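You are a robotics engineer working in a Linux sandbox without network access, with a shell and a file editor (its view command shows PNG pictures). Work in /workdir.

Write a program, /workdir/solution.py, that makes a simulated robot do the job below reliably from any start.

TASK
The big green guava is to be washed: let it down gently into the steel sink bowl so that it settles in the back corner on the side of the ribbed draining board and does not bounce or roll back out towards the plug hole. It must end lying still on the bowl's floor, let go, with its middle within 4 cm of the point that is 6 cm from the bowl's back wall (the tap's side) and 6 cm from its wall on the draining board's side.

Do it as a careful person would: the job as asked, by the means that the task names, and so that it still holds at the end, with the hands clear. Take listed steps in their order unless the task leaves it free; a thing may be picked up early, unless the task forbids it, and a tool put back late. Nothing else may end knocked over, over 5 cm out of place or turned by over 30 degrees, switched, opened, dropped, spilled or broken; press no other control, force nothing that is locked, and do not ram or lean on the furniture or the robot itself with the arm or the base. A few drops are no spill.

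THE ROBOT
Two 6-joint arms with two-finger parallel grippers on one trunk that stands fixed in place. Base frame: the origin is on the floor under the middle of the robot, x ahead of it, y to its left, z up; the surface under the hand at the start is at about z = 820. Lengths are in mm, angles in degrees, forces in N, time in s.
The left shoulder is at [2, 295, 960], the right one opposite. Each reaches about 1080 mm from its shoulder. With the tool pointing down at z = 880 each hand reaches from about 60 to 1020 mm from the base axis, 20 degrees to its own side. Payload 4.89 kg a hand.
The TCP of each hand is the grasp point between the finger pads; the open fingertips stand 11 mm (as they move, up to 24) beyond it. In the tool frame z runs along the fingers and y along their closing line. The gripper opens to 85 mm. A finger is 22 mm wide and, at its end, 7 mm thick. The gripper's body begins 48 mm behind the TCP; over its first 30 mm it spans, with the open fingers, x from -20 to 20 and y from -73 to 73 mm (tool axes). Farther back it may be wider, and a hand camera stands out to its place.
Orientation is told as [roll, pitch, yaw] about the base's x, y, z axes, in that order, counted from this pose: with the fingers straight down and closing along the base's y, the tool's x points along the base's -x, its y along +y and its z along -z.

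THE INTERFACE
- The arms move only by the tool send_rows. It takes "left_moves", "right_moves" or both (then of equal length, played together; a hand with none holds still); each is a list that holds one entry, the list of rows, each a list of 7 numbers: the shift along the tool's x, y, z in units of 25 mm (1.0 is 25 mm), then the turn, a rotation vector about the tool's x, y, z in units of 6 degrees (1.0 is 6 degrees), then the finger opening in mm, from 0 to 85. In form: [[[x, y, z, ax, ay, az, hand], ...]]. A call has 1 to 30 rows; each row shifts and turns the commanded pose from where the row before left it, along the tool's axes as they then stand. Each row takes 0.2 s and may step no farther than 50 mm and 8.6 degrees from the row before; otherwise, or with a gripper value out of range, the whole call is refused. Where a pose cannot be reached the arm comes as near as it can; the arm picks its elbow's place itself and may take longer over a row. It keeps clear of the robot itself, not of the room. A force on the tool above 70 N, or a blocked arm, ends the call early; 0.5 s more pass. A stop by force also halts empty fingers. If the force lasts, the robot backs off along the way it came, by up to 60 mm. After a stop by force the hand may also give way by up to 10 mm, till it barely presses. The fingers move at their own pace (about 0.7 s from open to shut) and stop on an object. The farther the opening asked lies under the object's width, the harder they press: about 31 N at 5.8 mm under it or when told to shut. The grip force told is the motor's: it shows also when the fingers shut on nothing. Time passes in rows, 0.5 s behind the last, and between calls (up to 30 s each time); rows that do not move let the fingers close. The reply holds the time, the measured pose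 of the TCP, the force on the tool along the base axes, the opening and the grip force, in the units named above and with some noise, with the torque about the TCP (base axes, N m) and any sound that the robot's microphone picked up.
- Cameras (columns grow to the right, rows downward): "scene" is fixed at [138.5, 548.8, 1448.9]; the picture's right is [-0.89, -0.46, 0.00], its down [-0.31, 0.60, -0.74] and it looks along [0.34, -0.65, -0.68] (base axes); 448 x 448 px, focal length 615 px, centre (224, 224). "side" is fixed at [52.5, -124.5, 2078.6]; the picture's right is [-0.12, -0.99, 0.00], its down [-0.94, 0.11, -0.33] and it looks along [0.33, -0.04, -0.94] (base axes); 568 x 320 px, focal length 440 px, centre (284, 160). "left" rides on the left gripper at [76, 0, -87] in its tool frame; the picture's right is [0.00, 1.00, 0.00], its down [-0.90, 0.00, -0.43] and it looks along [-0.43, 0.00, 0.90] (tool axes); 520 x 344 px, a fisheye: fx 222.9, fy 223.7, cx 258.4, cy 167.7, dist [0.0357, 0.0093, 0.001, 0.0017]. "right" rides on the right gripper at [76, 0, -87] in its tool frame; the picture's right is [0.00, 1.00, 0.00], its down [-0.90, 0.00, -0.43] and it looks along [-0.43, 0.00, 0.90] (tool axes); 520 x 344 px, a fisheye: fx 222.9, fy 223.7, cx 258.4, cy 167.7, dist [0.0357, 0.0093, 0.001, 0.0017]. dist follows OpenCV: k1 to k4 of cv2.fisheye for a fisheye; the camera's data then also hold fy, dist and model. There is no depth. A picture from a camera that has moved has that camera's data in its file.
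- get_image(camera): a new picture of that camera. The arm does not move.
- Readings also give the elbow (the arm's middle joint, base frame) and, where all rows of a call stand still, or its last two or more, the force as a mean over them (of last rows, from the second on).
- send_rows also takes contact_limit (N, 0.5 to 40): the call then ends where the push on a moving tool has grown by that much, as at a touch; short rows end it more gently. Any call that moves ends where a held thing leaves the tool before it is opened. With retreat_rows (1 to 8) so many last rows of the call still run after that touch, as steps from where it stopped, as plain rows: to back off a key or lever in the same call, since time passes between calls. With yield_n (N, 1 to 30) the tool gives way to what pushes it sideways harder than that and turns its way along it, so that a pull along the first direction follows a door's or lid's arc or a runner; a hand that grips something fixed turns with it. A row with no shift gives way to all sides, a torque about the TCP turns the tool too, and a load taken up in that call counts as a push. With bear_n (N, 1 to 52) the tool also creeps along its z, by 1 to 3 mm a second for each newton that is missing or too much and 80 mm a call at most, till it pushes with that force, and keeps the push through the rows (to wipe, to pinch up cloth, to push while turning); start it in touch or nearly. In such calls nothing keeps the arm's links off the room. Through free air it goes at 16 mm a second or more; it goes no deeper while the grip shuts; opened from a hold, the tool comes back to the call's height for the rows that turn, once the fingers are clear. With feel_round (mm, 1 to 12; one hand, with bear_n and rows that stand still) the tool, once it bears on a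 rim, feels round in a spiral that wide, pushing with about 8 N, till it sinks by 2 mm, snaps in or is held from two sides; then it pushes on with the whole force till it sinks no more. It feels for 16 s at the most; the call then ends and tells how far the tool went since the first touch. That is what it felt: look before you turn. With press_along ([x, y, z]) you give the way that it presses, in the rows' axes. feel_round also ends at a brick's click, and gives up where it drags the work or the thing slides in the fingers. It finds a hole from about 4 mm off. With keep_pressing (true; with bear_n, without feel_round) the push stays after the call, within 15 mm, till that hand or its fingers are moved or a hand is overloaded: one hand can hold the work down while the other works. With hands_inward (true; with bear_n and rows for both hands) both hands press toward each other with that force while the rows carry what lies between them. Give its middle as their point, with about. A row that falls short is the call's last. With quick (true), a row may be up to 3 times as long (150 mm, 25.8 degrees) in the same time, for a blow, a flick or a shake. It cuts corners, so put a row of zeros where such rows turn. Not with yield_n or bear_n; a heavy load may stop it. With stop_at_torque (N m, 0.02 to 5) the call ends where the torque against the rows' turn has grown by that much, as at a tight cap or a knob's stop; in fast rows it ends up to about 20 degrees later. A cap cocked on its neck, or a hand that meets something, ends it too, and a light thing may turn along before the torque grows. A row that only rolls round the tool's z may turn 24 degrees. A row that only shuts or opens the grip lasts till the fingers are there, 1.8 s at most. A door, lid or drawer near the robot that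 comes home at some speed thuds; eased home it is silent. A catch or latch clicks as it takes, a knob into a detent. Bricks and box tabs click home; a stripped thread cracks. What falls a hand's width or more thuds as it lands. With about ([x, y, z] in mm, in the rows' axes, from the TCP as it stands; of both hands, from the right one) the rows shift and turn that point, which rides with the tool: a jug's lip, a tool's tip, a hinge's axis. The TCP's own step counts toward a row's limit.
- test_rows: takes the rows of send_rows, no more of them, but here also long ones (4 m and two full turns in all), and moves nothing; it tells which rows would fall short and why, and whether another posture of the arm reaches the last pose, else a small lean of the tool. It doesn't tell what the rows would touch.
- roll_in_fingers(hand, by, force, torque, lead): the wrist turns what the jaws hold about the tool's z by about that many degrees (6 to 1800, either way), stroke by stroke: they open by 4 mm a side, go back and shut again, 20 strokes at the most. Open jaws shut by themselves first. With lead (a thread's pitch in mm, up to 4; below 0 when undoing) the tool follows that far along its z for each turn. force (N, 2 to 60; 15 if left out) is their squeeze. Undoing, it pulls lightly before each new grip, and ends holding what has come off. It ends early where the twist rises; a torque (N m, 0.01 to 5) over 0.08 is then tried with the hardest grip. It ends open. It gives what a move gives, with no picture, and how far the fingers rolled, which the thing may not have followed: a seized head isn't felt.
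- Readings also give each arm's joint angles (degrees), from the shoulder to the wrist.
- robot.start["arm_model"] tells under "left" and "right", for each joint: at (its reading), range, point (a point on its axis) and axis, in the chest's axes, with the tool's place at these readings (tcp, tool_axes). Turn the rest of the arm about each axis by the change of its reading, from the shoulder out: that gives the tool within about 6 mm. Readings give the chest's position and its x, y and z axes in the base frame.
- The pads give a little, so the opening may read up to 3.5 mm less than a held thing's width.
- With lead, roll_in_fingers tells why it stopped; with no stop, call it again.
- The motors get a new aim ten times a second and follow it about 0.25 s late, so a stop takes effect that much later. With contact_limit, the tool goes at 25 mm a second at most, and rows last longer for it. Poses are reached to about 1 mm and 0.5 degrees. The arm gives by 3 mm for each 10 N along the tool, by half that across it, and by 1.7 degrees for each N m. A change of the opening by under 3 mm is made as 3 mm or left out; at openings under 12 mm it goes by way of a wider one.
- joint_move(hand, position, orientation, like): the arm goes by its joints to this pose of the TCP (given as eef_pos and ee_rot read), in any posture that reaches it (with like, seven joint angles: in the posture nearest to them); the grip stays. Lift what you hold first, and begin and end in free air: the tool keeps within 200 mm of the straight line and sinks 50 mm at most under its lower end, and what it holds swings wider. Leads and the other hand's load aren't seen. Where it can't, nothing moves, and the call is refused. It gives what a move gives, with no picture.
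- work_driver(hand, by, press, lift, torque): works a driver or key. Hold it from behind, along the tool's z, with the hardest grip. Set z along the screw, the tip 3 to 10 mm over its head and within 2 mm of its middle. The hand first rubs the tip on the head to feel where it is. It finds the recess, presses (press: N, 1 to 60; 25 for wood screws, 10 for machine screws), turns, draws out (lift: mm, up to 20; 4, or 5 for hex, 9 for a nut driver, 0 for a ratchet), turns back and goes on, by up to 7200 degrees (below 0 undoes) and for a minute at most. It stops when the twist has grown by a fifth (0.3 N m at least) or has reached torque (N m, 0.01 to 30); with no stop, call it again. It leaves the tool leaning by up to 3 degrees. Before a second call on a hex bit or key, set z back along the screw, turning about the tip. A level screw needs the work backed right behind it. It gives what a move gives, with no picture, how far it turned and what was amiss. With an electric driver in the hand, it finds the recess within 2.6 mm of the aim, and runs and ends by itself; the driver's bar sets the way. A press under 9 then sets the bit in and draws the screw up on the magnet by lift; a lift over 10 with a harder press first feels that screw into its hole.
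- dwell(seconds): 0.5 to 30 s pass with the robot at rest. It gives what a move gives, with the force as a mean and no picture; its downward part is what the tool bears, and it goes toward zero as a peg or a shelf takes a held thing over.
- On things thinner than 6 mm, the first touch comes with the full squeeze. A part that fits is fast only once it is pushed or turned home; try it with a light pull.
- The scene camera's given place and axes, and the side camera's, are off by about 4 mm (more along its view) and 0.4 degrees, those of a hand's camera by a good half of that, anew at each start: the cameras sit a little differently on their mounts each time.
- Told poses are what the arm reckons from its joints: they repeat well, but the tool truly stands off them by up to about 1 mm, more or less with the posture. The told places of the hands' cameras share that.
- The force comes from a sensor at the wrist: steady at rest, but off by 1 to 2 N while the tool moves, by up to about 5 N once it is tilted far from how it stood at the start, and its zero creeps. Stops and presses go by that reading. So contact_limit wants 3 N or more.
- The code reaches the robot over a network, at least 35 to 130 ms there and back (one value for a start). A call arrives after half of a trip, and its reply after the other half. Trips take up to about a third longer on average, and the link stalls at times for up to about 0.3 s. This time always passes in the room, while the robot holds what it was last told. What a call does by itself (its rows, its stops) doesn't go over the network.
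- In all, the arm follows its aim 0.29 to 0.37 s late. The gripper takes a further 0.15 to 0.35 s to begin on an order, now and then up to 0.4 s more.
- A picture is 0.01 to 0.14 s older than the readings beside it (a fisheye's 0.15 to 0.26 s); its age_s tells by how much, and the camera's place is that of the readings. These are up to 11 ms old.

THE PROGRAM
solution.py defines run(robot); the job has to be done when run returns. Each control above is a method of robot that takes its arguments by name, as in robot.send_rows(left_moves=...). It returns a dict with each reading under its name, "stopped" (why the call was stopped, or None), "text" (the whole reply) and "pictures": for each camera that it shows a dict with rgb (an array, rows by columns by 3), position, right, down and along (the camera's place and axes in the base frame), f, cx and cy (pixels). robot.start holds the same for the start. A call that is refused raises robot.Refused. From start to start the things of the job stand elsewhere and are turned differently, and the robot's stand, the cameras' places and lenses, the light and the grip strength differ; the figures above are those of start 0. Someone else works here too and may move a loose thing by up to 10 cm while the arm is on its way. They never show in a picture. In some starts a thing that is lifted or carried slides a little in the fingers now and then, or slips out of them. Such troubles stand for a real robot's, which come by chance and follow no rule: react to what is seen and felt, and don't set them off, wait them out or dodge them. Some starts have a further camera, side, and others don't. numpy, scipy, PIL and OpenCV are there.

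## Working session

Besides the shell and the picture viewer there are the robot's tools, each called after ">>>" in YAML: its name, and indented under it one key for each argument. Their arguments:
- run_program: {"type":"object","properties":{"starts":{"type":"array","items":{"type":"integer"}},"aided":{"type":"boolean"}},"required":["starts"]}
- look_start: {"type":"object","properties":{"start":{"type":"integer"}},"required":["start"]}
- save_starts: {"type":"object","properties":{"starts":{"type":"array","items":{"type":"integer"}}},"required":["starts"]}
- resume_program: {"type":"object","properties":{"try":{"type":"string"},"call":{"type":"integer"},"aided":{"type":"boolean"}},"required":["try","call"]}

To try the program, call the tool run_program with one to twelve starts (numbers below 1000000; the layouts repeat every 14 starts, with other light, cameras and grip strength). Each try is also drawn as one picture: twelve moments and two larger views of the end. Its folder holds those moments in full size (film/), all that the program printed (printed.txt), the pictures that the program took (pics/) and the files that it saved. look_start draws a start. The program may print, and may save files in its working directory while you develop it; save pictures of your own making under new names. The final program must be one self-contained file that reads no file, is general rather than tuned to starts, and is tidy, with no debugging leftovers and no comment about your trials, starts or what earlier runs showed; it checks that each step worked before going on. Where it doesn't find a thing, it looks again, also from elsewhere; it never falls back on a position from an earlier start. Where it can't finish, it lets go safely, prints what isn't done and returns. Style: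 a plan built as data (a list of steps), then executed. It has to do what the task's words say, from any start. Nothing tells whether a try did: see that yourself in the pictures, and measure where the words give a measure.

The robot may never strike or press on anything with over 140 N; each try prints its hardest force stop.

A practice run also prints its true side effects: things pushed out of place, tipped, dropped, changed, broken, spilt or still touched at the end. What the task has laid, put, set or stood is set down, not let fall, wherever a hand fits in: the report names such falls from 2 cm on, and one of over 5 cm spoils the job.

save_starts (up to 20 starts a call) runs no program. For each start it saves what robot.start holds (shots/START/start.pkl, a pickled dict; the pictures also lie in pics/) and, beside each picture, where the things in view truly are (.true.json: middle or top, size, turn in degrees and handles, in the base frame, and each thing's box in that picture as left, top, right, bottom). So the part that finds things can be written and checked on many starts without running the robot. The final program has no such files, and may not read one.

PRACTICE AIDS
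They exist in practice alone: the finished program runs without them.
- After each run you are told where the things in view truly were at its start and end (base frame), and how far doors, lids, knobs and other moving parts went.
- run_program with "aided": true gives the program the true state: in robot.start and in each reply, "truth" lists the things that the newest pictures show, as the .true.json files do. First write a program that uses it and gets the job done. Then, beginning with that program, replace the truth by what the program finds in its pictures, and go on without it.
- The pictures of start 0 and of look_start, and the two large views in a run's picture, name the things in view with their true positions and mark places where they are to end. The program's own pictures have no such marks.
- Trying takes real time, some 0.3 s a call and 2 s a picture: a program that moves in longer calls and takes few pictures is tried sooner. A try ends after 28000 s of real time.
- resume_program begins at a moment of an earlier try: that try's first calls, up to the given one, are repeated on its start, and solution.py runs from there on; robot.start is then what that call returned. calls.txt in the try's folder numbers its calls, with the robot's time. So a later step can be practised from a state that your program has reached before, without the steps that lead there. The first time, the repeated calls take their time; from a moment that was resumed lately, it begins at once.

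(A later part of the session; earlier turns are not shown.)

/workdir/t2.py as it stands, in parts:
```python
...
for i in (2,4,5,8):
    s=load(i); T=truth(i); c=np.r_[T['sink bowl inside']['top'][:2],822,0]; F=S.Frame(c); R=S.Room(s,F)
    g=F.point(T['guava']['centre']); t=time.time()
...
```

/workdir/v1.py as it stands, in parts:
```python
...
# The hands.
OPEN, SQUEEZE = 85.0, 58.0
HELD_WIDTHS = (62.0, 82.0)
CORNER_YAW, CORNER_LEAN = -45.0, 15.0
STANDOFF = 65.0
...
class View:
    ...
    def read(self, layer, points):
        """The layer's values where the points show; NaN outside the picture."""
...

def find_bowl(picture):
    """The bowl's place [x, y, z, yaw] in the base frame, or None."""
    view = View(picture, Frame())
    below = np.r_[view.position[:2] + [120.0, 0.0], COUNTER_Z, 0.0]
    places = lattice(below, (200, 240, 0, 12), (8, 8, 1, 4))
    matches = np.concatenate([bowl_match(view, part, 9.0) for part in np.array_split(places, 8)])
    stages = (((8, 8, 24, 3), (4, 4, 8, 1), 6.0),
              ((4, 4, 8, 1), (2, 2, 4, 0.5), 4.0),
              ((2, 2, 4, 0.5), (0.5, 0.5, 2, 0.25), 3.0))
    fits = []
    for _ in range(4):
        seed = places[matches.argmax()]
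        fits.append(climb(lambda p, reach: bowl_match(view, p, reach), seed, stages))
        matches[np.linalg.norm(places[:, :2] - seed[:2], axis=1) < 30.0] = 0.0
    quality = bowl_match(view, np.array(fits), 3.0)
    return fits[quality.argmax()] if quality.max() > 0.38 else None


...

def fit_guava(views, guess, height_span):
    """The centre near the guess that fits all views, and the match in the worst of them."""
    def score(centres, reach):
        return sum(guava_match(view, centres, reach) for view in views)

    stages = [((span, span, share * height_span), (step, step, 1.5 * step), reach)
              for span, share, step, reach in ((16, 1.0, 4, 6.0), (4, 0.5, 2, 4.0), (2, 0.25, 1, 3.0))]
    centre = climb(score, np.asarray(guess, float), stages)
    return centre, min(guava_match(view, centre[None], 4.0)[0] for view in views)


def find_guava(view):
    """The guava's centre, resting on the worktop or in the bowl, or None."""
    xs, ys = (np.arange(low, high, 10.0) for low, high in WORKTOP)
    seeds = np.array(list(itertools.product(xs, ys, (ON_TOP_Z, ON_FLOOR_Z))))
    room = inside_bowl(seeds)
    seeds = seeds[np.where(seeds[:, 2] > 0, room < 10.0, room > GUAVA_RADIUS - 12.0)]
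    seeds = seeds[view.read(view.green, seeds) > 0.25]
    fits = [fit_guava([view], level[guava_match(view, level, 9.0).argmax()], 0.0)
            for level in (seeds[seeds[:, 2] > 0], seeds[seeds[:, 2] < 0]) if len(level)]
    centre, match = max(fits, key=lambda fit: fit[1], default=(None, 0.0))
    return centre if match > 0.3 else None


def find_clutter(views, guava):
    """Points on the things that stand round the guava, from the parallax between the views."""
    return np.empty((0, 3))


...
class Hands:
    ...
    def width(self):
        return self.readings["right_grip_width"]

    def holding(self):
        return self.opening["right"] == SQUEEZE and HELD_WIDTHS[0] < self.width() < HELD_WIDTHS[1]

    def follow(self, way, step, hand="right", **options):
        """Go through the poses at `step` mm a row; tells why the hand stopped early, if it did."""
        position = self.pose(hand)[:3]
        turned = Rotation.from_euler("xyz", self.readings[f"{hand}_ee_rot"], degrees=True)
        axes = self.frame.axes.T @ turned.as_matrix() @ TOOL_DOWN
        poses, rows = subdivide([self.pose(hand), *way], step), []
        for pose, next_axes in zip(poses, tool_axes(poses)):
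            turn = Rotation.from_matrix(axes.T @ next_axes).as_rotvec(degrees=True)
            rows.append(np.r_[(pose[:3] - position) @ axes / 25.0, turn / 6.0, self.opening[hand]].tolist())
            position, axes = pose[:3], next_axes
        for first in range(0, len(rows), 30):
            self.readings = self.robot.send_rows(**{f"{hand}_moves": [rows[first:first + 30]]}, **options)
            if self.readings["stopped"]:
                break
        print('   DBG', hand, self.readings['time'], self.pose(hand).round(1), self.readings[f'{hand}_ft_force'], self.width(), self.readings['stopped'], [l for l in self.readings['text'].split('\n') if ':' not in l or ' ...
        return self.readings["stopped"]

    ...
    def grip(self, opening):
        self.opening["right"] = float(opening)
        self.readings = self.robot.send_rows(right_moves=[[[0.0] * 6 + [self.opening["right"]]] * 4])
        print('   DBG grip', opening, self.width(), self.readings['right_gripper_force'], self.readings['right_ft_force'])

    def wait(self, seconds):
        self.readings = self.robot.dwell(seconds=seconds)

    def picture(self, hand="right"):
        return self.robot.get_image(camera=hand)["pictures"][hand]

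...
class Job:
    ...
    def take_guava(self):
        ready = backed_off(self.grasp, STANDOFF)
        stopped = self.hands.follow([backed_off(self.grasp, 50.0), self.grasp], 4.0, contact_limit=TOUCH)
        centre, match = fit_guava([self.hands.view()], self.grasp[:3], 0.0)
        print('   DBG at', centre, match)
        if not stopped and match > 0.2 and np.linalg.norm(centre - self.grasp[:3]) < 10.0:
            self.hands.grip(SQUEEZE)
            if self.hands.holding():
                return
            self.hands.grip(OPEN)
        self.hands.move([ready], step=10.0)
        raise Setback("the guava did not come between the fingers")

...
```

View /workdir/m1.png

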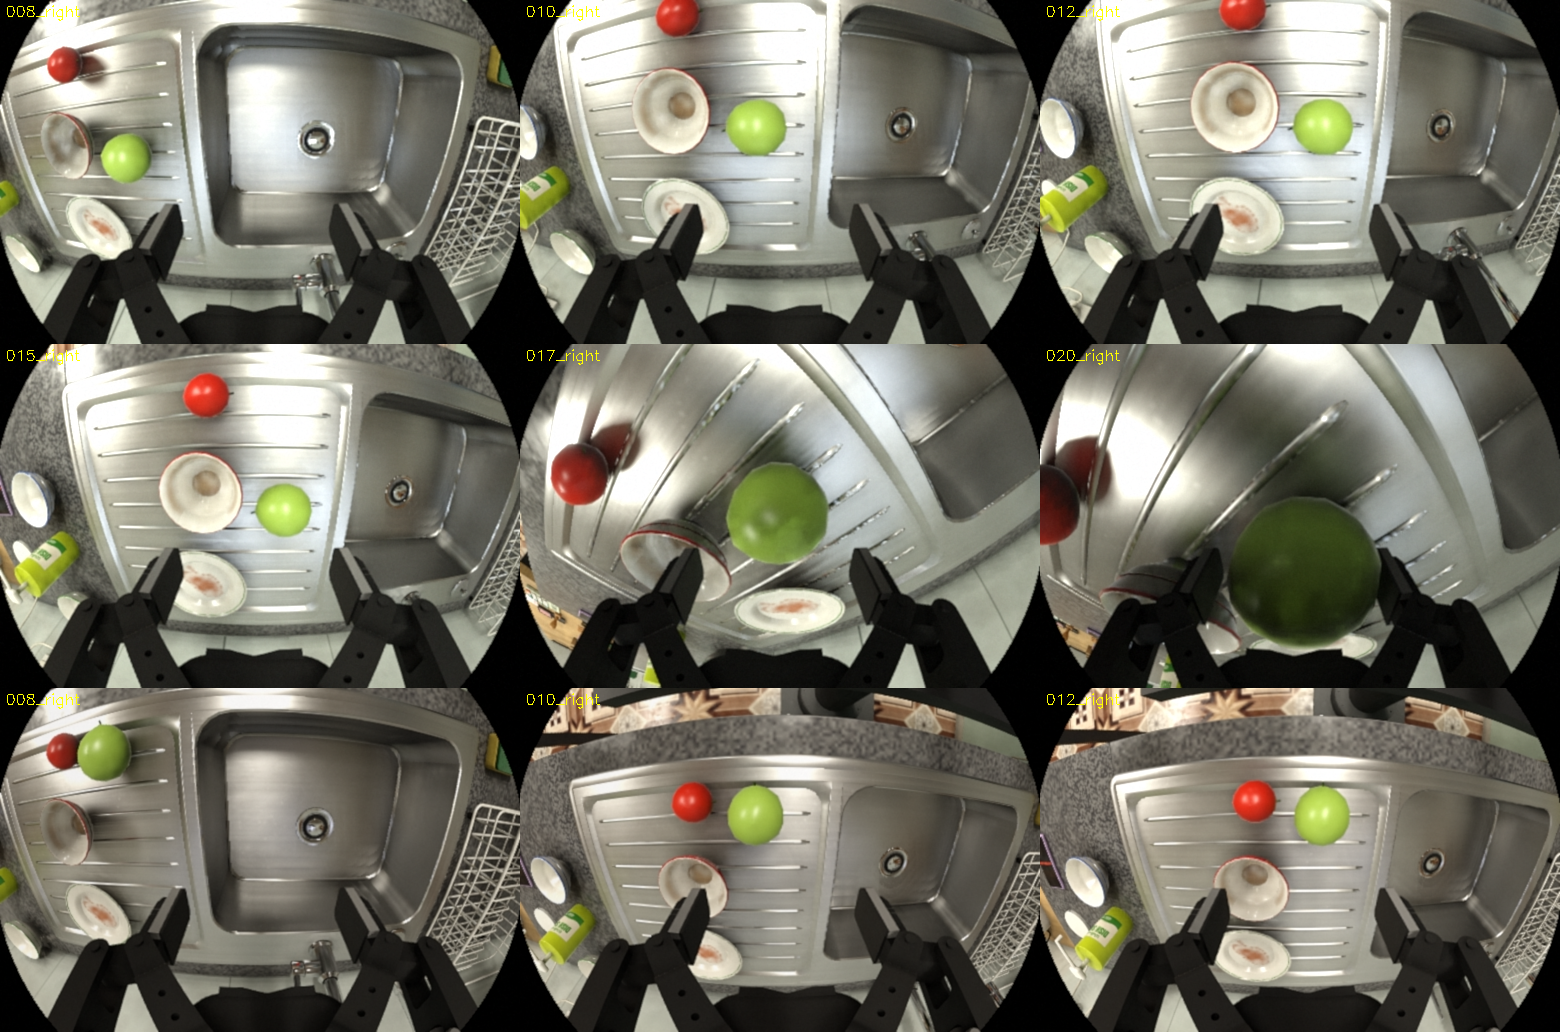

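```bash
cd /workdir && python3 - <<'E'
import re
s=open('v1.py').read()
s=''.join(l for l in s.splitlines(True) if 'DBG' not in l)
s=s.replace('''OPEN, SQUEEZE = 85.0, 58.0
HELD_WIDTHS = (62.0, 82.0)
''','''OPEN, NARROWEST = 85.0, 58.0
GRIP_FORCES = (8.5, 11.5)                # least and wanted; the fruit bruises in a hard grip
GRIP_RATE = 2.4                          # N gained for each mm that the fingers close on it
HOLDING_FORCE = 2.5
''')
s=s.replace('''        return self.opening["right"] == SQUEEZE and HELD_WIDTHS[0] < self.width() < HELD_WIDTHS[1]
''','''        return self.grip_force() > HOLDING_FORCE and self.width() > self.opening["right"] + 0.5
''')
s=s.replace('''    def holding(self):''','''    def grip_force(self):
        return self.readings["right_gripper_force"]

    def holding(self):''')
s=s.replace('''    def wait(self, seconds):''','''    def squeeze(self):
        """Close the fingers in the smallest steps they make, until they press just firmly enough."""
        least, wanted = GRIP_FORCES
        while self.grip_force() < least and self.opening["right"] > NARROWEST:
            self.grip(self.opening["right"] - max(3.1, (wanted - self.grip_force()) / GRIP_RATE))

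    def wait(self, seconds):''')
s=s.replace("self.hands.grip(SQUEEZE)","self.hands.squeeze()")
open('v2.py','w').write(s)
E
cat > spy.py <<'E'


# ---- development wrapper
import time as _time
np.set_printoptions(precision=1, suppress=True, linewidth=250)
_LOG = []
_STATE = {}
def _log(*a):
    _LOG.append(' '.join(str(x) for x in a))
def _short(v):
    if isinstance(v, tuple): return '(' + ', '.join(_short(x) for x in v) + ')'
    if isinstance(v, list): return f'list[{len(v)}]'
    if isinstance(v, np.ndarray) and v.size > 24: return f'array{v.shape}'
    if isinstance(v, (float, np.floating)): return f'{v:.2f}'
    return str(v).replace('\n', '')
def _watch(owner, name):
    f = owner[name] if isinstance(owner, dict) else getattr(owner, name)
    def g(*a, **k):
        _STATE['depth'] = _STATE.get('depth', 0) + 1
        t = _time.process_time()
        try: r = f(*a, **k)
        finally: _STATE['depth'] -= 1
        if not _STATE['depth']: _log('     ', name, _short(r), f'{_time.process_time() - t:.1f}s')
        return r
    if isinstance(owner, dict): owner[name] = g
    else: setattr(owner, name, g)
for _n in ('find_bowl', 'find_guava', 'fit_guava', 'find_clutter'): _watch(globals(), _n)
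for _n in ('route', 'grasp', 'landing'): _watch(Room, _n)
class _Spy:
    def __init__(self, robot): self._r, self._n, self._o = robot, 0, np.zeros(3)
    def _note(self, r):
        for t in r.get('truth') or []:
            if t['name'] == 'sink bowl inside': self._o = np.r_[t['top'][:2], 822.0]
        return [(np.array(t['centre']) - self._o).round() for t in r.get('truth') or [] if t['name'] == 'guava']
    def __getattr__(self, name):
        a = getattr(self._r, name)
        if name == 'start': self._note(a)
        if name not in ('send_rows', 'get_image', 'dwell'): return a
        def g(**k):
            r = a(**k); self._n += 1
            tr = self._note(r)
            rows = (k.get('right_moves') or k.get('left_moves') or [[]])[0]
            if name == 'get_image': _log(self._n, 'image', k['camera'], r.get('time'), 'true', *tr); return r
            snd = [l for l in r['text'].split('\n') if 'sound' in l or 'hear' in l]
            _log(self._n, name[:5], 'L' if 'left_moves' in k else 'R', len(rows), f'cmd {rows[-1][6]:.1f}' if rows else '', 't', r['time'],
                 np.array(r['right_eef_pos']) - self._o, r['right_ee_rot'], 'F', r['right_ft_force'], 'w', r['right_grip_width'], r['right_gripper_force'],
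                 *tr, (r['stopped'] or '')[:90], *snd)
            return r
        return g
_run, _print = run, print
def print(*a):
    _log('>>', *a); _print(*a)
def run(robot):
    try: _run(_Spy(robot))
    finally: open('log.txt', 'w').write('\n'.join(_LOG) + '\n')
E
cat v2.py spy.py > solution.py; python3 -c "import solution"
```

```text
(no output)
```

>>> run_program:
  starts: [0,3,5,6,8,9,12,13,15,18,21,24]
  aided: true

```text
start 0: the program ran to its end; ended at 62 s after 32 calls; force stops 0; side effects: none; picture: runs/007_start0/film.png
truly, at the start (base frame, mm): guava middle [430.0, -247.0, 853.0], turned 179.0 degrees; sink bowl inside top [510.0, 71.0, 650.0], turned -90.0 degrees; tap spout middle [667.0, 71.0, 1092.0], turned to 0.0 degrees (shut 0.0, open 60.0); plate middle [665.0, -400.0, 830.0], turned 90.0 degrees; dish soap dispenser head middle [587.0, -720.0, 983.0], slid to -0.0 (shut 0.0, open 18.0); rice bowl middle [470.0, -370.0, 845.0], turned 90.0 degrees; dish soap dispenser middle [600.0, -720.0, 885.0], turned -90.0 degrees; tap lever middle [745.0, 11.0, 892.0], turned to 0.0 degrees (shut 0.0, open 40.0); soup bowl middle [770.0, -730.0, 851.0], turned 90.0 degrees; rice bowl middle [470.0, -720.0, 847.0], turned 90.0 degrees; tomato middle [346.0, -359.0, 843.0], turned 90.0 degrees; emergency lamp plug middle [833.0, -790.0, 1020.0], turned -90.0 degrees; plug middle [739.0, 245.0, 836.0], turned -90.0 degrees; emergency lamp cord middle [819.0, -828.0, 1148.0]; sponge middle [320.0, 400.0, 836.0]
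truly, at the end (base frame, mm): guava middle [632.0, -82.0, 685.0], turned 179.0 degrees; sink bowl inside top [510.0, 71.0, 650.0], turned -90.0 degrees; tap spout middle [667.0, 71.0, 1092.0], turned to 0.0 degrees (shut 0.0, open 60.0); sponge middle [320.0, 400.0, 836.0]; tap lever middle [745.0, 11.0, 892.0], turned to 0.0 degrees (shut 0.0, open 40.0); dish rack middle [622.0, 478.0, 883.0], turned -180.0 degrees; rice bowl middle [470.0, -370.0, 845.0], turned 90.0 degrees; tomato middle [346.0, -359.0, 843.0], turned 90.0 degrees; chilli drawer middle [771.0, 487.0, 1099.0], slid to 0.0 (shut 0.0, open 91.0); nutmeg drawer middle [771.0, 487.0, 1167.0], slid to 0.0 (shut 0.0, open 91.0); plate middle [665.0, -400.0, 830.0], turned 90.0 degrees
truly, parts that move: tap spout turns from 0 (shut) to 60 (open) degrees: 0 at the start, 0 to 0 on the way, 0 at the end; dish soap dispenser head slides from 0 (shut) to 18 (open) mm: -0 at the start, -0 to -0 on the way, -0 at the end; tap lever turns from 0 (shut) to 40 (open) degrees: 0 at the start, 0 to 0 on the way, 0 at the end; chilli drawer slides from 0 (shut) to 91 (open) mm: 0 at the start, 0 to 0 on the way, 0 at the end; nutmeg drawer slides from 0 (shut) to 91 (open) mm: 0 at the start, 0 to 0 on the way, 0 at the end
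The guava lies still in the corner, 3 mm from its goal.

start 3: the program ran to its end; ended at 66 s after 33 calls; force stops 0; side effects: none; picture: runs/007_start3/film.png
truly, at the start (base frame, mm): guava middle [384.0, -311.0, 853.0], turned 91.0 degrees; sink bowl inside top [510.0, 21.0, 650.0], turned -90.0 degrees; tap spout middle [667.0, 21.0, 1092.0], turned to 0.0 degrees (shut 0.0, open 60.0); rice bowl middle [470.0, -420.0, 845.0], turned 90.0 degrees; tomato middle [346.0, -409.0, 843.0], turned 90.0 degrees; plate middle [665.0, -450.0, 830.0], turned 90.0 degrees; dish soap dispenser head middle [587.0, -770.0, 983.0], slid to -0.0 (shut 0.0, open 18.0); tap lever middle [745.0, -39.0, 892.0], turned to 0.0 degrees (shut 0.0, open 40.0); dish soap dispenser middle [600.0, -770.0, 885.0], turned -90.0 degrees; rice bowl middle [470.0, -770.0, 847.0], turned 90.0 degrees; plug middle [739.0, 195.0, 836.0], turned -90.0 degrees
truly, at the end (base frame, mm): guava middle [629.0, -131.0, 685.0], turned 90.0 degrees; sink bowl inside top [510.0, 21.0, 650.0], turned -90.0 degrees; tap spout middle [667.0, 21.0, 1092.0], turned to 0.0 degrees (shut 0.0, open 60.0); sponge middle [320.0, 350.0, 836.0]; tap lever middle [745.0, -39.0, 892.0], turned to 0.0 degrees (shut 0.0, open 40.0); dish rack middle [622.0, 428.0, 883.0], turned -180.0 degrees; rice bowl middle [470.0, -420.0, 845.0], turned 90.0 degrees; tomato middle [346.0, -409.0, 843.0], turned 90.0 degrees; chilli drawer middle [771.0, 437.0, 1099.0], slid to 0.0 (shut 0.0, open 91.0); nutmeg drawer middle [771.0, 437.0, 1167.0], slid to 0.0 (shut 0.0, open 91.0)
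truly, parts that move: tap spout turns from 0 (shut) to 60 (open) degrees: 0 at the start, 0 to 0 on the way, 0 at the end; dish soap dispenser head slides from 0 (shut) to 18 (open) mm: -0 at the start, -0 to -0 on the way, -0 at the end; tap lever turns from 0 (shut) to 40 (open) degrees: 0 at the start, 0 to 0 on the way, 0 at the end; chilli drawer slides from 0 (shut) to 91 (open) mm: 0 at the start, 0 to 0 on the way, 0 at the end; nutmeg drawer slides from 0 (shut) to 91 (open) mm: 0 at the start, 0 to 0 on the way, 0 at the end; right sink door turns from 0 (shut) to 100 (open) degrees: 0 at the start, 0 to 0 on the way, 0 at the end
The guava lies still in the corner, 1 mm from its goal.

start 5: the program ran to its end; ended at 63 s after 32 calls; force stops 0; side effects: none; picture: runs/007_start5/film.png
truly, at the start (base frame, mm): guava middle [569.0, -311.0, 853.0], turned 2.0 degrees; sink bowl inside top [560.0, 21.0, 650.0], turned -90.0 degrees; rice bowl middle [520.0, -420.0, 845.0], turned 90.0 degrees; tap spout middle [717.0, 21.0, 1092.0], turned to 0.0 degrees (shut 0.0, open 60.0); tomato middle [396.0, -409.0, 843.0], turned 90.0 degrees; plate middle [715.0, -450.0, 830.0], turned 90.0 degrees; dish soap dispenser head middle [637.0, -770.0, 983.0], slid to -0.0 (shut 0.0, open 18.0); rice bowl middle [520.0, -770.0, 847.0], turned 90.0 degrees; dish soap dispenser middle [650.0, -770.0, 885.0], turned -90.0 degrees; tap lever middle [795.0, -39.0, 892.0], turned to 0.0 degrees (shut 0.0, open 40.0); sponge middle [370.0, 350.0, 836.0]
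truly, at the end (base frame, mm): guava middle [681.0, -135.0, 685.0], turned 2.0 degrees; sink bowl inside top [560.0, 21.0, 650.0], turned -90.0 degrees; tap spout middle [717.0, 21.0, 1092.0], turned to 0.0 degrees (shut 0.0, open 60.0); sponge middle [370.0, 350.0, 836.0]; tap lever middle [795.0, -39.0, 892.0], turned to 0.0 degrees (shut 0.0, open 40.0); rice bowl middle [520.0, -420.0, 845.0], turned 90.0 degrees; dish rack middle [672.0, 428.0, 883.0], turned -180.0 degrees; tomato middle [396.0, -409.0, 843.0], turned 90.0 degrees; chilli drawer middle [821.0, 437.0, 1099.0], slid to 0.0 (shut 0.0, open 91.0); nutmeg drawer middle [821.0, 437.0, 1167.0], slid to 0.0 (shut 0.0, open 91.0); plate middle [715.0, -450.0, 830.0], turned 90.0 degrees
truly, parts that move: tap spout turns from 0 (shut) to 60 (open) degrees: 0 at the start, 0 to 0 on the way, 0 at the end; dish soap dispenser head slides from 0 (shut) to 18 (open) mm: -0 at the start, -0 to -0 on the way, -0 at the end; tap lever turns from 0 (shut) to 40 (open) degrees: 0 at the start, 0 to 0 on the way, 0 at the end; chilli drawer slides from 0 (shut) to 91 (open) mm: 0 at the start, 0 to 0 on the way, 0 at the end; nutmeg drawer slides from 0 (shut) to 91 (open) mm: 0 at the start, 0 to 0 on the way, 0 at the end
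The guava lies still in the corner, 4 mm from its goal.

start 6: the program ran to its end; ended at 60 s after 32 calls; force stops 0; side effects: none; picture: runs/007_start6/film.png
truly, at the start (base frame, mm): guava middle [506.0, -292.0, 853.0], turned 86.0 degrees; sink bowl inside top [560.0, 21.0, 650.0], turned -90.0 degrees; tap spout middle [717.0, 21.0, 1092.0], turned to 0.0 degrees (shut 0.0, open 60.0); rice bowl middle [520.0, -420.0, 845.0], turned 90.0 degrees; tomato middle [396.0, -409.0, 843.0], turned 90.0 degrees; dish soap dispenser head middle [637.0, -770.0, 983.0], slid to -0.0 (shut 0.0, open 18.0); rice bowl middle [520.0, -770.0, 847.0], turned 90.0 degrees; plate middle [715.0, -450.0, 830.0], turned 90.0 degrees; dish soap dispenser middle [650.0, -770.0, 885.0], turned -90.0 degrees; tap lever middle [795.0, -39.0, 892.0], turned to 0.0 degrees (shut 0.0, open 40.0); sponge middle [370.0, 350.0, 836.0]
truly, at the end (base frame, mm): guava middle [683.0, -133.0, 685.0], turned 86.0 degrees; sink bowl inside top [560.0, 21.0, 650.0], turned -90.0 degrees; tap spout middle [717.0, 21.0, 1092.0], turned to 0.0 degrees (shut 0.0, open 60.0); sponge middle [370.0, 350.0, 836.0]; tap lever middle [795.0, -39.0, 892.0], turned to 0.0 degrees (shut 0.0, open 40.0); dish rack middle [672.0, 428.0, 883.0], turned -180.0 degrees; rice bowl middle [520.0, -420.0, 845.0], turned 90.0 degrees; tomato middle [396.0, -409.0, 843.0], turned 90.0 degrees; chilli drawer middle [821.0, 437.0, 1099.0], slid to 0.0 (shut 0.0, open 91.0); nutmeg drawer middle [821.0, 437.0, 1167.0], slid to 0.0 (shut 0.0, open 91.0); plate middle [715.0, -450.0, 830.0], turned 90.0 degrees
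truly, parts that move: tap spout turns from 0 (shut) to 60 (open) degrees: 0 at the start, 0 to 0 on the way, 0 at the end; dish soap dispenser head slides from 0 (shut) to 18 (open) mm: -0 at the start, -0 to -0 on the way, -0 at the end; tap lever turns from 0 (shut) to 40 (open) degrees: 0 at the start, 0 to 0 on the way, 0 at the end; chilli drawer slides from 0 (shut) to 91 (open) mm: 0 at the start, 0 to 0 on the way, 0 at the end; nutmeg drawer slides from 0 (shut) to 91 (open) mm: 0 at the start, 0 to 0 on the way, 0 at the end
The guava lies still in the corner, 3 mm from its goal.

start 8: the program ran to its end; ended at 66 s after 33 calls; force stops 0; side effects: none; picture: runs/007_start8/film.png
truly, at the start (base frame, mm): guava middle [410.0, -161.0, 853.0], turned -86.0 degrees; sink bowl inside top [560.0, 121.0, 650.0], turned -90.0 degrees; tap spout middle [717.0, 121.0, 1092.0], turned to 0.0 degrees (shut 0.0, open 60.0); rice bowl middle [520.0, -320.0, 845.0], turned 90.0 degrees; tomato middle [395.0, -309.0, 843.0], turned 90.0 degrees; plate middle [715.0, -350.0, 830.0], turned 90.0 degrees; tap lever middle [795.0, 61.0, 892.0], turned to 0.0 degrees (shut 0.0, open 40.0); dish soap dispenser head middle [637.0, -670.0, 983.0], slid to -0.0 (shut 0.0, open 18.0); dish soap dispenser middle [650.0, -670.0, 885.0], turned -90.0 degrees; rice bowl middle [520.0, -670.0, 847.0], turned 90.0 degrees; plug middle [789.0, 295.0, 836.0], turned -90.0 degrees
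truly, at the end (base frame, mm): guava middle [684.0, -33.0, 685.0], turned -86.0 degrees; sink bowl inside top [560.0, 121.0, 650.0], turned -90.0 degrees; tap spout middle [717.0, 121.0, 1092.0], turned to 0.0 degrees (shut 0.0, open 60.0); sponge middle [370.0, 450.0, 836.0]; tap lever middle [795.0, 61.0, 892.0], turned to 0.0 degrees (shut 0.0, open 40.0); dish rack middle [672.0, 528.0, 883.0], turned -180.0 degrees; rice bowl middle [520.0, -320.0, 845.0], turned 90.0 degrees; tomato middle [395.0, -309.0, 843.0], turned 90.0 degrees; chilli drawer middle [821.0, 537.0, 1099.0], slid to 0.0 (shut 0.0, open 91.0)
truly, parts that move: tap spout turns from 0 (shut) to 60 (open) degrees: 0 at the start, 0 to 0 on the way, 0 at the end; tap lever turns from 0 (shut) to 40 (open) degrees: 0 at the start, 0 to 0 on the way, 0 at the end; dish soap dispenser head slides from 0 (shut) to 18 (open) mm: -0 at the start, -0 to -0 on the way, -0 at the end; chilli drawer slides from 0 (shut) to 91 (open) mm: 0 at the start, 0 to 0 on the way, 0 at the end
The guava lies still in the corner, 2 mm from its goal.

start 9: the program ran to its end; ended at 66 s after 32 calls; force stops 0; side effects: none; picture: runs/007_start9/film.png
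truly, at the start (base frame, mm): guava middle [494.0, -222.0, 853.0], turned 85.0 degrees; sink bowl inside top [560.0, 71.0, 650.0], turned -90.0 degrees; tap spout middle [717.0, 71.0, 1092.0], turned to 0.0 degrees (shut 0.0, open 60.0); rice bowl middle [520.0, -370.0, 845.0], turned 90.0 degrees; dish soap dispenser head middle [637.0, -720.0, 983.0], slid to -0.0 (shut 0.0, open 18.0); plate middle [715.0, -400.0, 830.0], turned 90.0 degrees; tap lever middle [795.0, 11.0, 892.0], turned to 0.0 degrees (shut 0.0, open 40.0); tomato middle [396.0, -359.0, 843.0], turned 90.0 degrees; dish soap dispenser middle [650.0, -720.0, 885.0], turned -90.0 degrees; rice bowl middle [520.0, -720.0, 847.0], turned 90.0 degrees; plug middle [789.0, 245.0, 836.0], turned -90.0 degrees; sponge middle [370.0, 400.0, 836.0]; soup bowl middle [820.0, -730.0, 851.0], turned 90.0 degrees
truly, at the end (base frame, mm): guava middle [677.0, -79.0, 685.0], turned 88.0 degrees; sink bowl inside top [560.0, 71.0, 650.0], turned -90.0 degrees; tap spout middle [717.0, 71.0, 1092.0], turned to 0.0 degrees (shut 0.0, open 60.0); sponge middle [370.0, 400.0, 836.0]; tap lever middle [795.0, 11.0, 892.0], turned to 0.0 degrees (shut 0.0, open 40.0); dish rack middle [672.0, 478.0, 883.0], turned -180.0 degrees; rice bowl middle [520.0, -370.0, 845.0], turned 90.0 degrees; tomato middle [396.0, -359.0, 843.0], turned 90.0 degrees; chilli drawer middle [821.0, 487.0, 1099.0], slid to 0.0 (shut 0.0, open 91.0)
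truly, parts that move: tap spout turns from 0 (shut) to 60 (open) degrees: 0 at the start, 0 to 0 on the way, 0 at the end; dish soap dispenser head slides from 0 (shut) to 18 (open) mm: -0 at the start, -0 to -0 on the way, -0 at the end; tap lever turns from 0 (shut) to 40 (open) degrees: 0 at the start, 0 to 0 on the way, 0 at the end; chilli drawer slides from 0 (shut) to 91 (open) mm: 0 at the start, 0 to 0 on the way, 0 at the end
The guava lies still in the corner, 8 mm from its goal.

start 12: the program ran to its end; ended at 62 s after 32 calls; force stops 0; side effects: none; picture: runs/007_start12/film.png
truly, at the start (base frame, mm): guava middle [659.0, -247.0, 853.0], turned 178.0 degrees; sink bowl inside top [560.0, 71.0, 650.0], turned -90.0 degrees; rice bowl middle [520.0, -370.0, 845.0], turned 90.0 degrees; tomato middle [396.0, -359.0, 843.0], turned 90.0 degrees; tap spout middle [717.0, 71.0, 1092.0], turned to 0.0 degrees (shut 0.0, open 60.0); plate middle [715.0, -400.0, 830.0], turned 90.0 degrees; tap lever middle [795.0, 11.0, 892.0], turned to 0.0 degrees (shut 0.0, open 40.0); dish soap dispenser head middle [637.0, -720.0, 983.0], slid to -0.0 (shut 0.0, open 18.0); rice bowl middle [520.0, -720.0, 847.0], turned 90.0 degrees; sponge middle [370.0, 400.0, 836.0]; plug middle [789.0, 245.0, 836.0], turned -90.0 degrees; dish soap dispenser middle [650.0, -720.0, 885.0], turned -90.0 degrees
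truly, at the end (base frame, mm): guava middle [681.0, -83.0, 685.0], turned 178.0 degrees; sink bowl inside top [560.0, 71.0, 650.0], turned -90.0 degrees; tap spout middle [717.0, 71.0, 1092.0], turned to 0.0 degrees (shut 0.0, open 60.0); sponge middle [370.0, 400.0, 836.0]; tap lever middle [795.0, 11.0, 892.0], turned to 0.0 degrees (shut 0.0, open 40.0); rice bowl middle [520.0, -370.0, 845.0], turned 90.0 degrees; dish rack middle [672.0, 478.0, 883.0], turned -180.0 degrees; tomato middle [396.0, -359.0, 843.0], turned 90.0 degrees; chilli drawer middle [821.0, 487.0, 1099.0], slid to 0.0 (shut 0.0, open 91.0); plate middle [715.0, -400.0, 830.0], turned 90.0 degrees
truly, parts that move: tap spout turns from 0 (shut) to 60 (open) degrees: 0 at the start, 0 to 0 on the way, 0 at the end; tap lever turns from 0 (shut) to 40 (open) degrees: 0 at the start, 0 to 0 on the way, 0 at the end; dish soap dispenser head slides from 0 (shut) to 18 (open) mm: -0 at the start, -0 to -0 on the way, -0 at the end; chilli drawer slides from 0 (shut) to 91 (open) mm: 0 at the start, 0 to 0 on the way, 0 at the end
The guava lies still in the corner, 6 mm from its goal.

start 13: the program ran to its end; ended at 63 s after 32 calls; force stops 0; side effects: none; picture: runs/007_start13/film.png
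truly, at the start (base frame, mm): guava middle [509.0, -310.0, 853.0], turned 3.0 degrees; sink bowl inside top [510.0, 21.0, 650.0], turned -90.0 degrees; tap spout middle [667.0, 21.0, 1092.0], turned to 0.0 degrees (shut 0.0, open 60.0); rice bowl middle [470.0, -420.0, 845.0], turned 90.0 degrees; plate middle [665.0, -450.0, 830.0], turned 90.0 degrees; dish soap dispenser head middle [587.0, -770.0, 983.0], slid to -0.0 (shut 0.0, open 18.0); tomato middle [346.0, -409.0, 843.0], turned 90.0 degrees; tap lever middle [745.0, -39.0, 892.0], turned to 0.0 degrees (shut 0.0, open 40.0); dish soap dispenser middle [600.0, -770.0, 885.0], turned -90.0 degrees; rice bowl middle [470.0, -770.0, 847.0], turned 90.0 degrees; plug middle [739.0, 195.0, 836.0], turned -90.0 degrees; soup bowl middle [770.0, -780.0, 851.0], turned 90.0 degrees
truly, at the end (base frame, mm): guava middle [634.0, -139.0, 685.0], turned 8.0 degrees; sink bowl inside top [510.0, 21.0, 650.0], turned -90.0 degrees; tap spout middle [667.0, 21.0, 1092.0], turned to 0.0 degrees (shut 0.0, open 60.0); sponge middle [320.0, 350.0, 836.0]; tap lever middle [745.0, -39.0, 892.0], turned to 0.0 degrees (shut 0.0, open 40.0); rice bowl middle [470.0, -420.0, 845.0], turned 90.0 degrees; dish rack middle [622.0, 428.0, 883.0], turned -180.0 degrees; tomato middle [346.0, -409.0, 843.0], turned 90.0 degrees; chilli drawer middle [771.0, 437.0, 1099.0], slid to 0.0 (shut 0.0, open 91.0)
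truly, parts that move: tap spout turns from 0 (shut) to 60 (open) degrees: 0 at the start, 0 to 0 on the way, 0 at the end; dish soap dispenser head slides from 0 (shut) to 18 (open) mm: -0 at the start, -0 to -0 on the way, -0 at the end; tap lever turns from 0 (shut) to 40 (open) degrees: 0 at the start, 0 to 0 on the way, 0 at the end; chilli drawer slides from 0 (shut) to 91 (open) mm: 0 at the start, 0 to 0 on the way, 0 at the end
The guava lies still in the corner, 6 mm from its goal.

start 15: the program ran to its end; ended at 63 s after 32 calls; force stops 0; side effects: none; picture: runs/007_start15/film.png
truly, at the start (base frame, mm): guava middle [417.0, -248.0, 853.0], turned 1.0 degrees; sink bowl inside top [510.0, 71.0, 650.0], turned -90.0 degrees; tap spout middle [667.0, 71.0, 1092.0], turned to 0.0 degrees (shut 0.0, open 60.0); dish soap dispenser head middle [587.0, -720.0, 983.0], slid to -0.0 (shut 0.0, open 18.0); dish soap dispenser middle [600.0, -720.0, 885.0], turned -90.0 degrees; plate middle [665.0, -400.0, 830.0], turned 90.0 degrees; rice bowl middle [470.0, -370.0, 845.0], turned 90.0 degrees; tap lever middle [745.0, 11.0, 892.0], turned to 0.0 degrees (shut 0.0, open 40.0); rice bowl middle [470.0, -720.0, 847.0], turned 90.0 degrees; soup bowl middle [770.0, -730.0, 851.0], turned 90.0 degrees; tomato middle [346.0, -359.0, 843.0], turned 90.0 degrees; emergency lamp cord middle [819.0, -828.0, 1148.0]; plug middle [739.0, 245.0, 836.0], turned -90.0 degrees; sponge middle [320.0, 400.0, 836.0]
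truly, at the end (base frame, mm): guava middle [630.0, -81.0, 685.0], turned 1.0 degrees; sink bowl inside top [510.0, 71.0, 650.0], turned -90.0 degrees; tap spout middle [667.0, 71.0, 1092.0], turned to 0.0 degrees (shut 0.0, open 60.0); sponge middle [320.0, 400.0, 836.0]; tap lever middle [745.0, 11.0, 892.0], turned to 0.0 degrees (shut 0.0, open 40.0); rice bowl middle [470.0, -370.0, 845.0], turned 90.0 degrees; dish rack middle [622.0, 478.0, 883.0], turned -180.0 degrees; tomato middle [346.0, -359.0, 843.0], turned 90.0 degrees; chilli drawer middle [771.0, 487.0, 1099.0], slid to 0.0 (shut 0.0, open 91.0)
truly, parts that move: tap spout turns from 0 (shut) to 60 (open) degrees: 0 at the start, 0 to 0 on the way, 0 at the end; dish soap dispenser head slides from 0 (shut) to 18 (open) mm: -0 at the start, -0 to -0 on the way, -0 at the end; tap lever turns from 0 (shut) to 40 (open) degrees: 0 at the start, 0 to 0 on the way, 0 at the end; chilli drawer slides from 0 (shut) to 91 (open) mm: 0 at the start, 0 to 0 on the way, 0 at the end
The guava lies still in the corner, 6 mm from its goal.

start 18: the program ran to its end; ended at 66 s after 33 calls; force stops 0; side effects: none; picture: runs/007_start18/film.png
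truly, at the start (base frame, mm): guava middle [374.0, -191.0, 853.0], turned -91.0 degrees; sink bowl inside top [510.0, 120.0, 650.0], turned -90.0 degrees; tap spout middle [667.0, 120.0, 1092.0], turned to 0.0 degrees (shut 0.0, open 60.0); dish soap dispenser head middle [587.0, -670.0, 983.0], slid to -0.0 (shut 0.0, open 18.0); plate middle [665.0, -350.0, 830.0], turned 90.0 degrees; rice bowl middle [470.0, -320.0, 845.0], turned 90.0 degrees; dish soap dispenser middle [600.0, -670.0, 885.0], turned -90.0 degrees; tap lever middle [745.0, 61.0, 892.0], turned to 0.0 degrees (shut 0.0, open 40.0); tomato middle [345.0, -309.0, 843.0], turned 90.0 degrees; rice bowl middle [470.0, -670.0, 847.0], turned 90.0 degrees; soup bowl middle [770.0, -680.0, 851.0], turned 90.0 degrees; plug middle [739.0, 295.0, 836.0], turned -90.0 degrees; emergency lamp cord middle [819.0, -778.0, 1148.0]
truly, at the end (base frame, mm): guava middle [630.0, -32.0, 685.0], turned -90.0 degrees; sink bowl inside top [510.0, 120.0, 650.0], turned -90.0 degrees; tap spout middle [667.0, 120.0, 1092.0], turned to 0.0 degrees (shut 0.0, open 60.0); sponge middle [320.0, 450.0, 836.0]; tap lever middle [745.0, 61.0, 892.0], turned to 0.0 degrees (shut 0.0, open 40.0); rice bowl middle [470.0, -320.0, 845.0], turned 90.0 degrees; dish rack middle [622.0, 528.0, 883.0], turned -180.0 degrees; tomato middle [345.0, -309.0, 843.0], turned 90.0 degrees; chilli drawer middle [771.0, 536.0, 1099.0], slid to 0.0 (shut 0.0, open 91.0)
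truly, parts that move: tap spout turns from 0 (shut) to 60 (open) degrees: 0 at the start, 0 to 0 on the way, 0 at the end; dish soap dispenser head slides from 0 (shut) to 18 (open) mm: -0 at the start, -0 to -0 on the way, -0 at the end; tap lever turns from 0 (shut) to 40 (open) degrees: 0 at the start, 0 to 0 on the way, 0 at the end; chilli drawer slides from 0 (shut) to 91 (open) mm: 0 at the start, 0 to 0 on the way, 0 at the end; right sink door turns from 0 (shut) to 100 (open) degrees: 0 at the start, 0 to 0 on the way, 0 at the end
The guava lies still in the corner, 4 mm from its goal.

start 21: the program ran to its end; ended at 61 s after 34 calls; force stops 0; side effects: none; picture: runs/007_start21/film.png
truly, at the start (base frame, mm): guava middle [499.0, -259.0, 853.0], turned -88.0 degrees; sink bowl inside top [510.0, 71.0, 650.0], turned -90.0 degrees; tap spout middle [667.0, 71.0, 1092.0], turned to 0.0 degrees (shut 0.0, open 60.0); rice bowl middle [470.0, -370.0, 845.0], turned 90.0 degrees; plate middle [665.0, -400.0, 830.0], turned 90.0 degrees; tomato middle [346.0, -359.0, 843.0], turned 90.0 degrees; dish soap dispenser head middle [587.0, -720.0, 983.0], slid to -0.0 (shut 0.0, open 18.0); tap lever middle [745.0, 11.0, 892.0], turned to 0.0 degrees (shut 0.0, open 40.0); dish soap dispenser middle [600.0, -720.0, 885.0], turned -90.0 degrees; plug middle [739.0, 245.0, 836.0], turned -90.0 degrees; rice bowl middle [470.0, -720.0, 847.0], turned 90.0 degrees; sponge middle [320.0, 400.0, 836.0]
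truly, at the end (base frame, mm): guava middle [629.0, -74.0, 685.0], turned -83.0 degrees; sink bowl inside top [510.0, 71.0, 650.0], turned -90.0 degrees; tap spout middle [667.0, 71.0, 1092.0], turned to 0.0 degrees (shut 0.0, open 60.0); sponge middle [320.0, 400.0, 836.0]; tap lever middle [745.0, 11.0, 892.0], turned to 0.0 degrees (shut 0.0, open 40.0); rice bowl middle [470.0, -370.0, 845.0], turned 90.0 degrees; dish rack middle [622.0, 478.0, 883.0], turned -180.0 degrees; tomato middle [346.0, -359.0, 843.0], turned 90.0 degrees; chilli drawer middle [771.0, 487.0, 1099.0], slid to 0.0 (shut 0.0, open 91.0); plate middle [665.0, -400.0, 830.0], turned 90.0 degrees
truly, parts that move: tap spout turns from 0 (shut) to 60 (open) degrees: 0 at the start, 0 to 0 on the way, 0 at the end; dish soap dispenser head slides from 0 (shut) to 18 (open) mm: -0 at the start, -0 to -0 on the way, -0 at the end; tap lever turns from 0 (shut) to 40 (open) degrees: 0 at the start, 0 to 0 on the way, 0 at the end; chilli drawer slides from 0 (shut) to 91 (open) mm: 0 at the start, 0 to 0 on the way, 0 at the end
The guava lies still in the corner, 12 mm from its goal.

start 24: the program ran to its end; ended at 60 s after 33 calls; force stops 0; side effects: none; picture: runs/007_start24/film.png
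truly, at the start (base frame, mm): guava middle [589.0, -150.0, 853.0], turned 1.0 degrees; sink bowl inside top [560.0, 120.0, 650.0], turned -90.0 degrees; tap spout middle [717.0, 120.0, 1092.0], turned to 0.0 degrees (shut 0.0, open 60.0); rice bowl middle [520.0, -320.0, 845.0], turned 90.0 degrees; tomato middle [395.0, -309.0, 843.0], turned 90.0 degrees; plate middle [715.0, -350.0, 830.0], turned 90.0 degrees; tap lever middle [795.0, 61.0, 892.0], turned to 0.0 degrees (shut 0.0, open 40.0); plug middle [789.0, 295.0, 836.0], turned -90.0 degrees; sponge middle [370.0, 450.0, 836.0]; dish soap dispenser head middle [637.0, -670.0, 983.0], slid to -0.0 (shut 0.0, open 18.0); dish rack middle [672.0, 528.0, 883.0], turned -180.0 degrees; dish soap dispenser middle [650.0, -670.0, 885.0], turned -90.0 degrees; rice bowl middle [520.0, -670.0, 847.0], turned 90.0 degrees
truly, at the end (base frame, mm): guava middle [688.0, -42.0, 685.0], turned 18.0 degrees; sink bowl inside top [560.0, 120.0, 650.0], turned -90.0 degrees; tap spout middle [717.0, 120.0, 1092.0], turned to 0.0 degrees (shut 0.0, open 60.0); sponge middle [370.0, 450.0, 836.0]; tap lever middle [795.0, 61.0, 892.0], turned to 0.0 degrees (shut 0.0, open 40.0); rice bowl middle [520.0, -320.0, 845.0], turned 90.0 degrees; dish rack middle [672.0, 528.0, 883.0], turned -180.0 degrees; tomato middle [395.0, -309.0, 843.0], turned 90.0 degrees; chilli drawer middle [821.0, 536.0, 1099.0], slid to 0.0 (shut 0.0, open 91.0)
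truly, parts that move: tap spout turns from 0 (shut) to 60 (open) degrees: 0 at the start, 0 to 0 on the way, 0 at the end; tap lever turns from 0 (shut) to 40 (open) degrees: 0 at the start, 0 to 0 on the way, 0 at the end; dish soap dispenser head slides from 0 (shut) to 18 (open) mm: -0 at the start, -0 to -0 on the way, -0 at the end; chilli drawer slides from 0 (shut) to 91 (open) mm: 0 at the start, 0 to 0 on the way, 0 at the end
The guava lies still in the corner, 8 mm from its goal.
```

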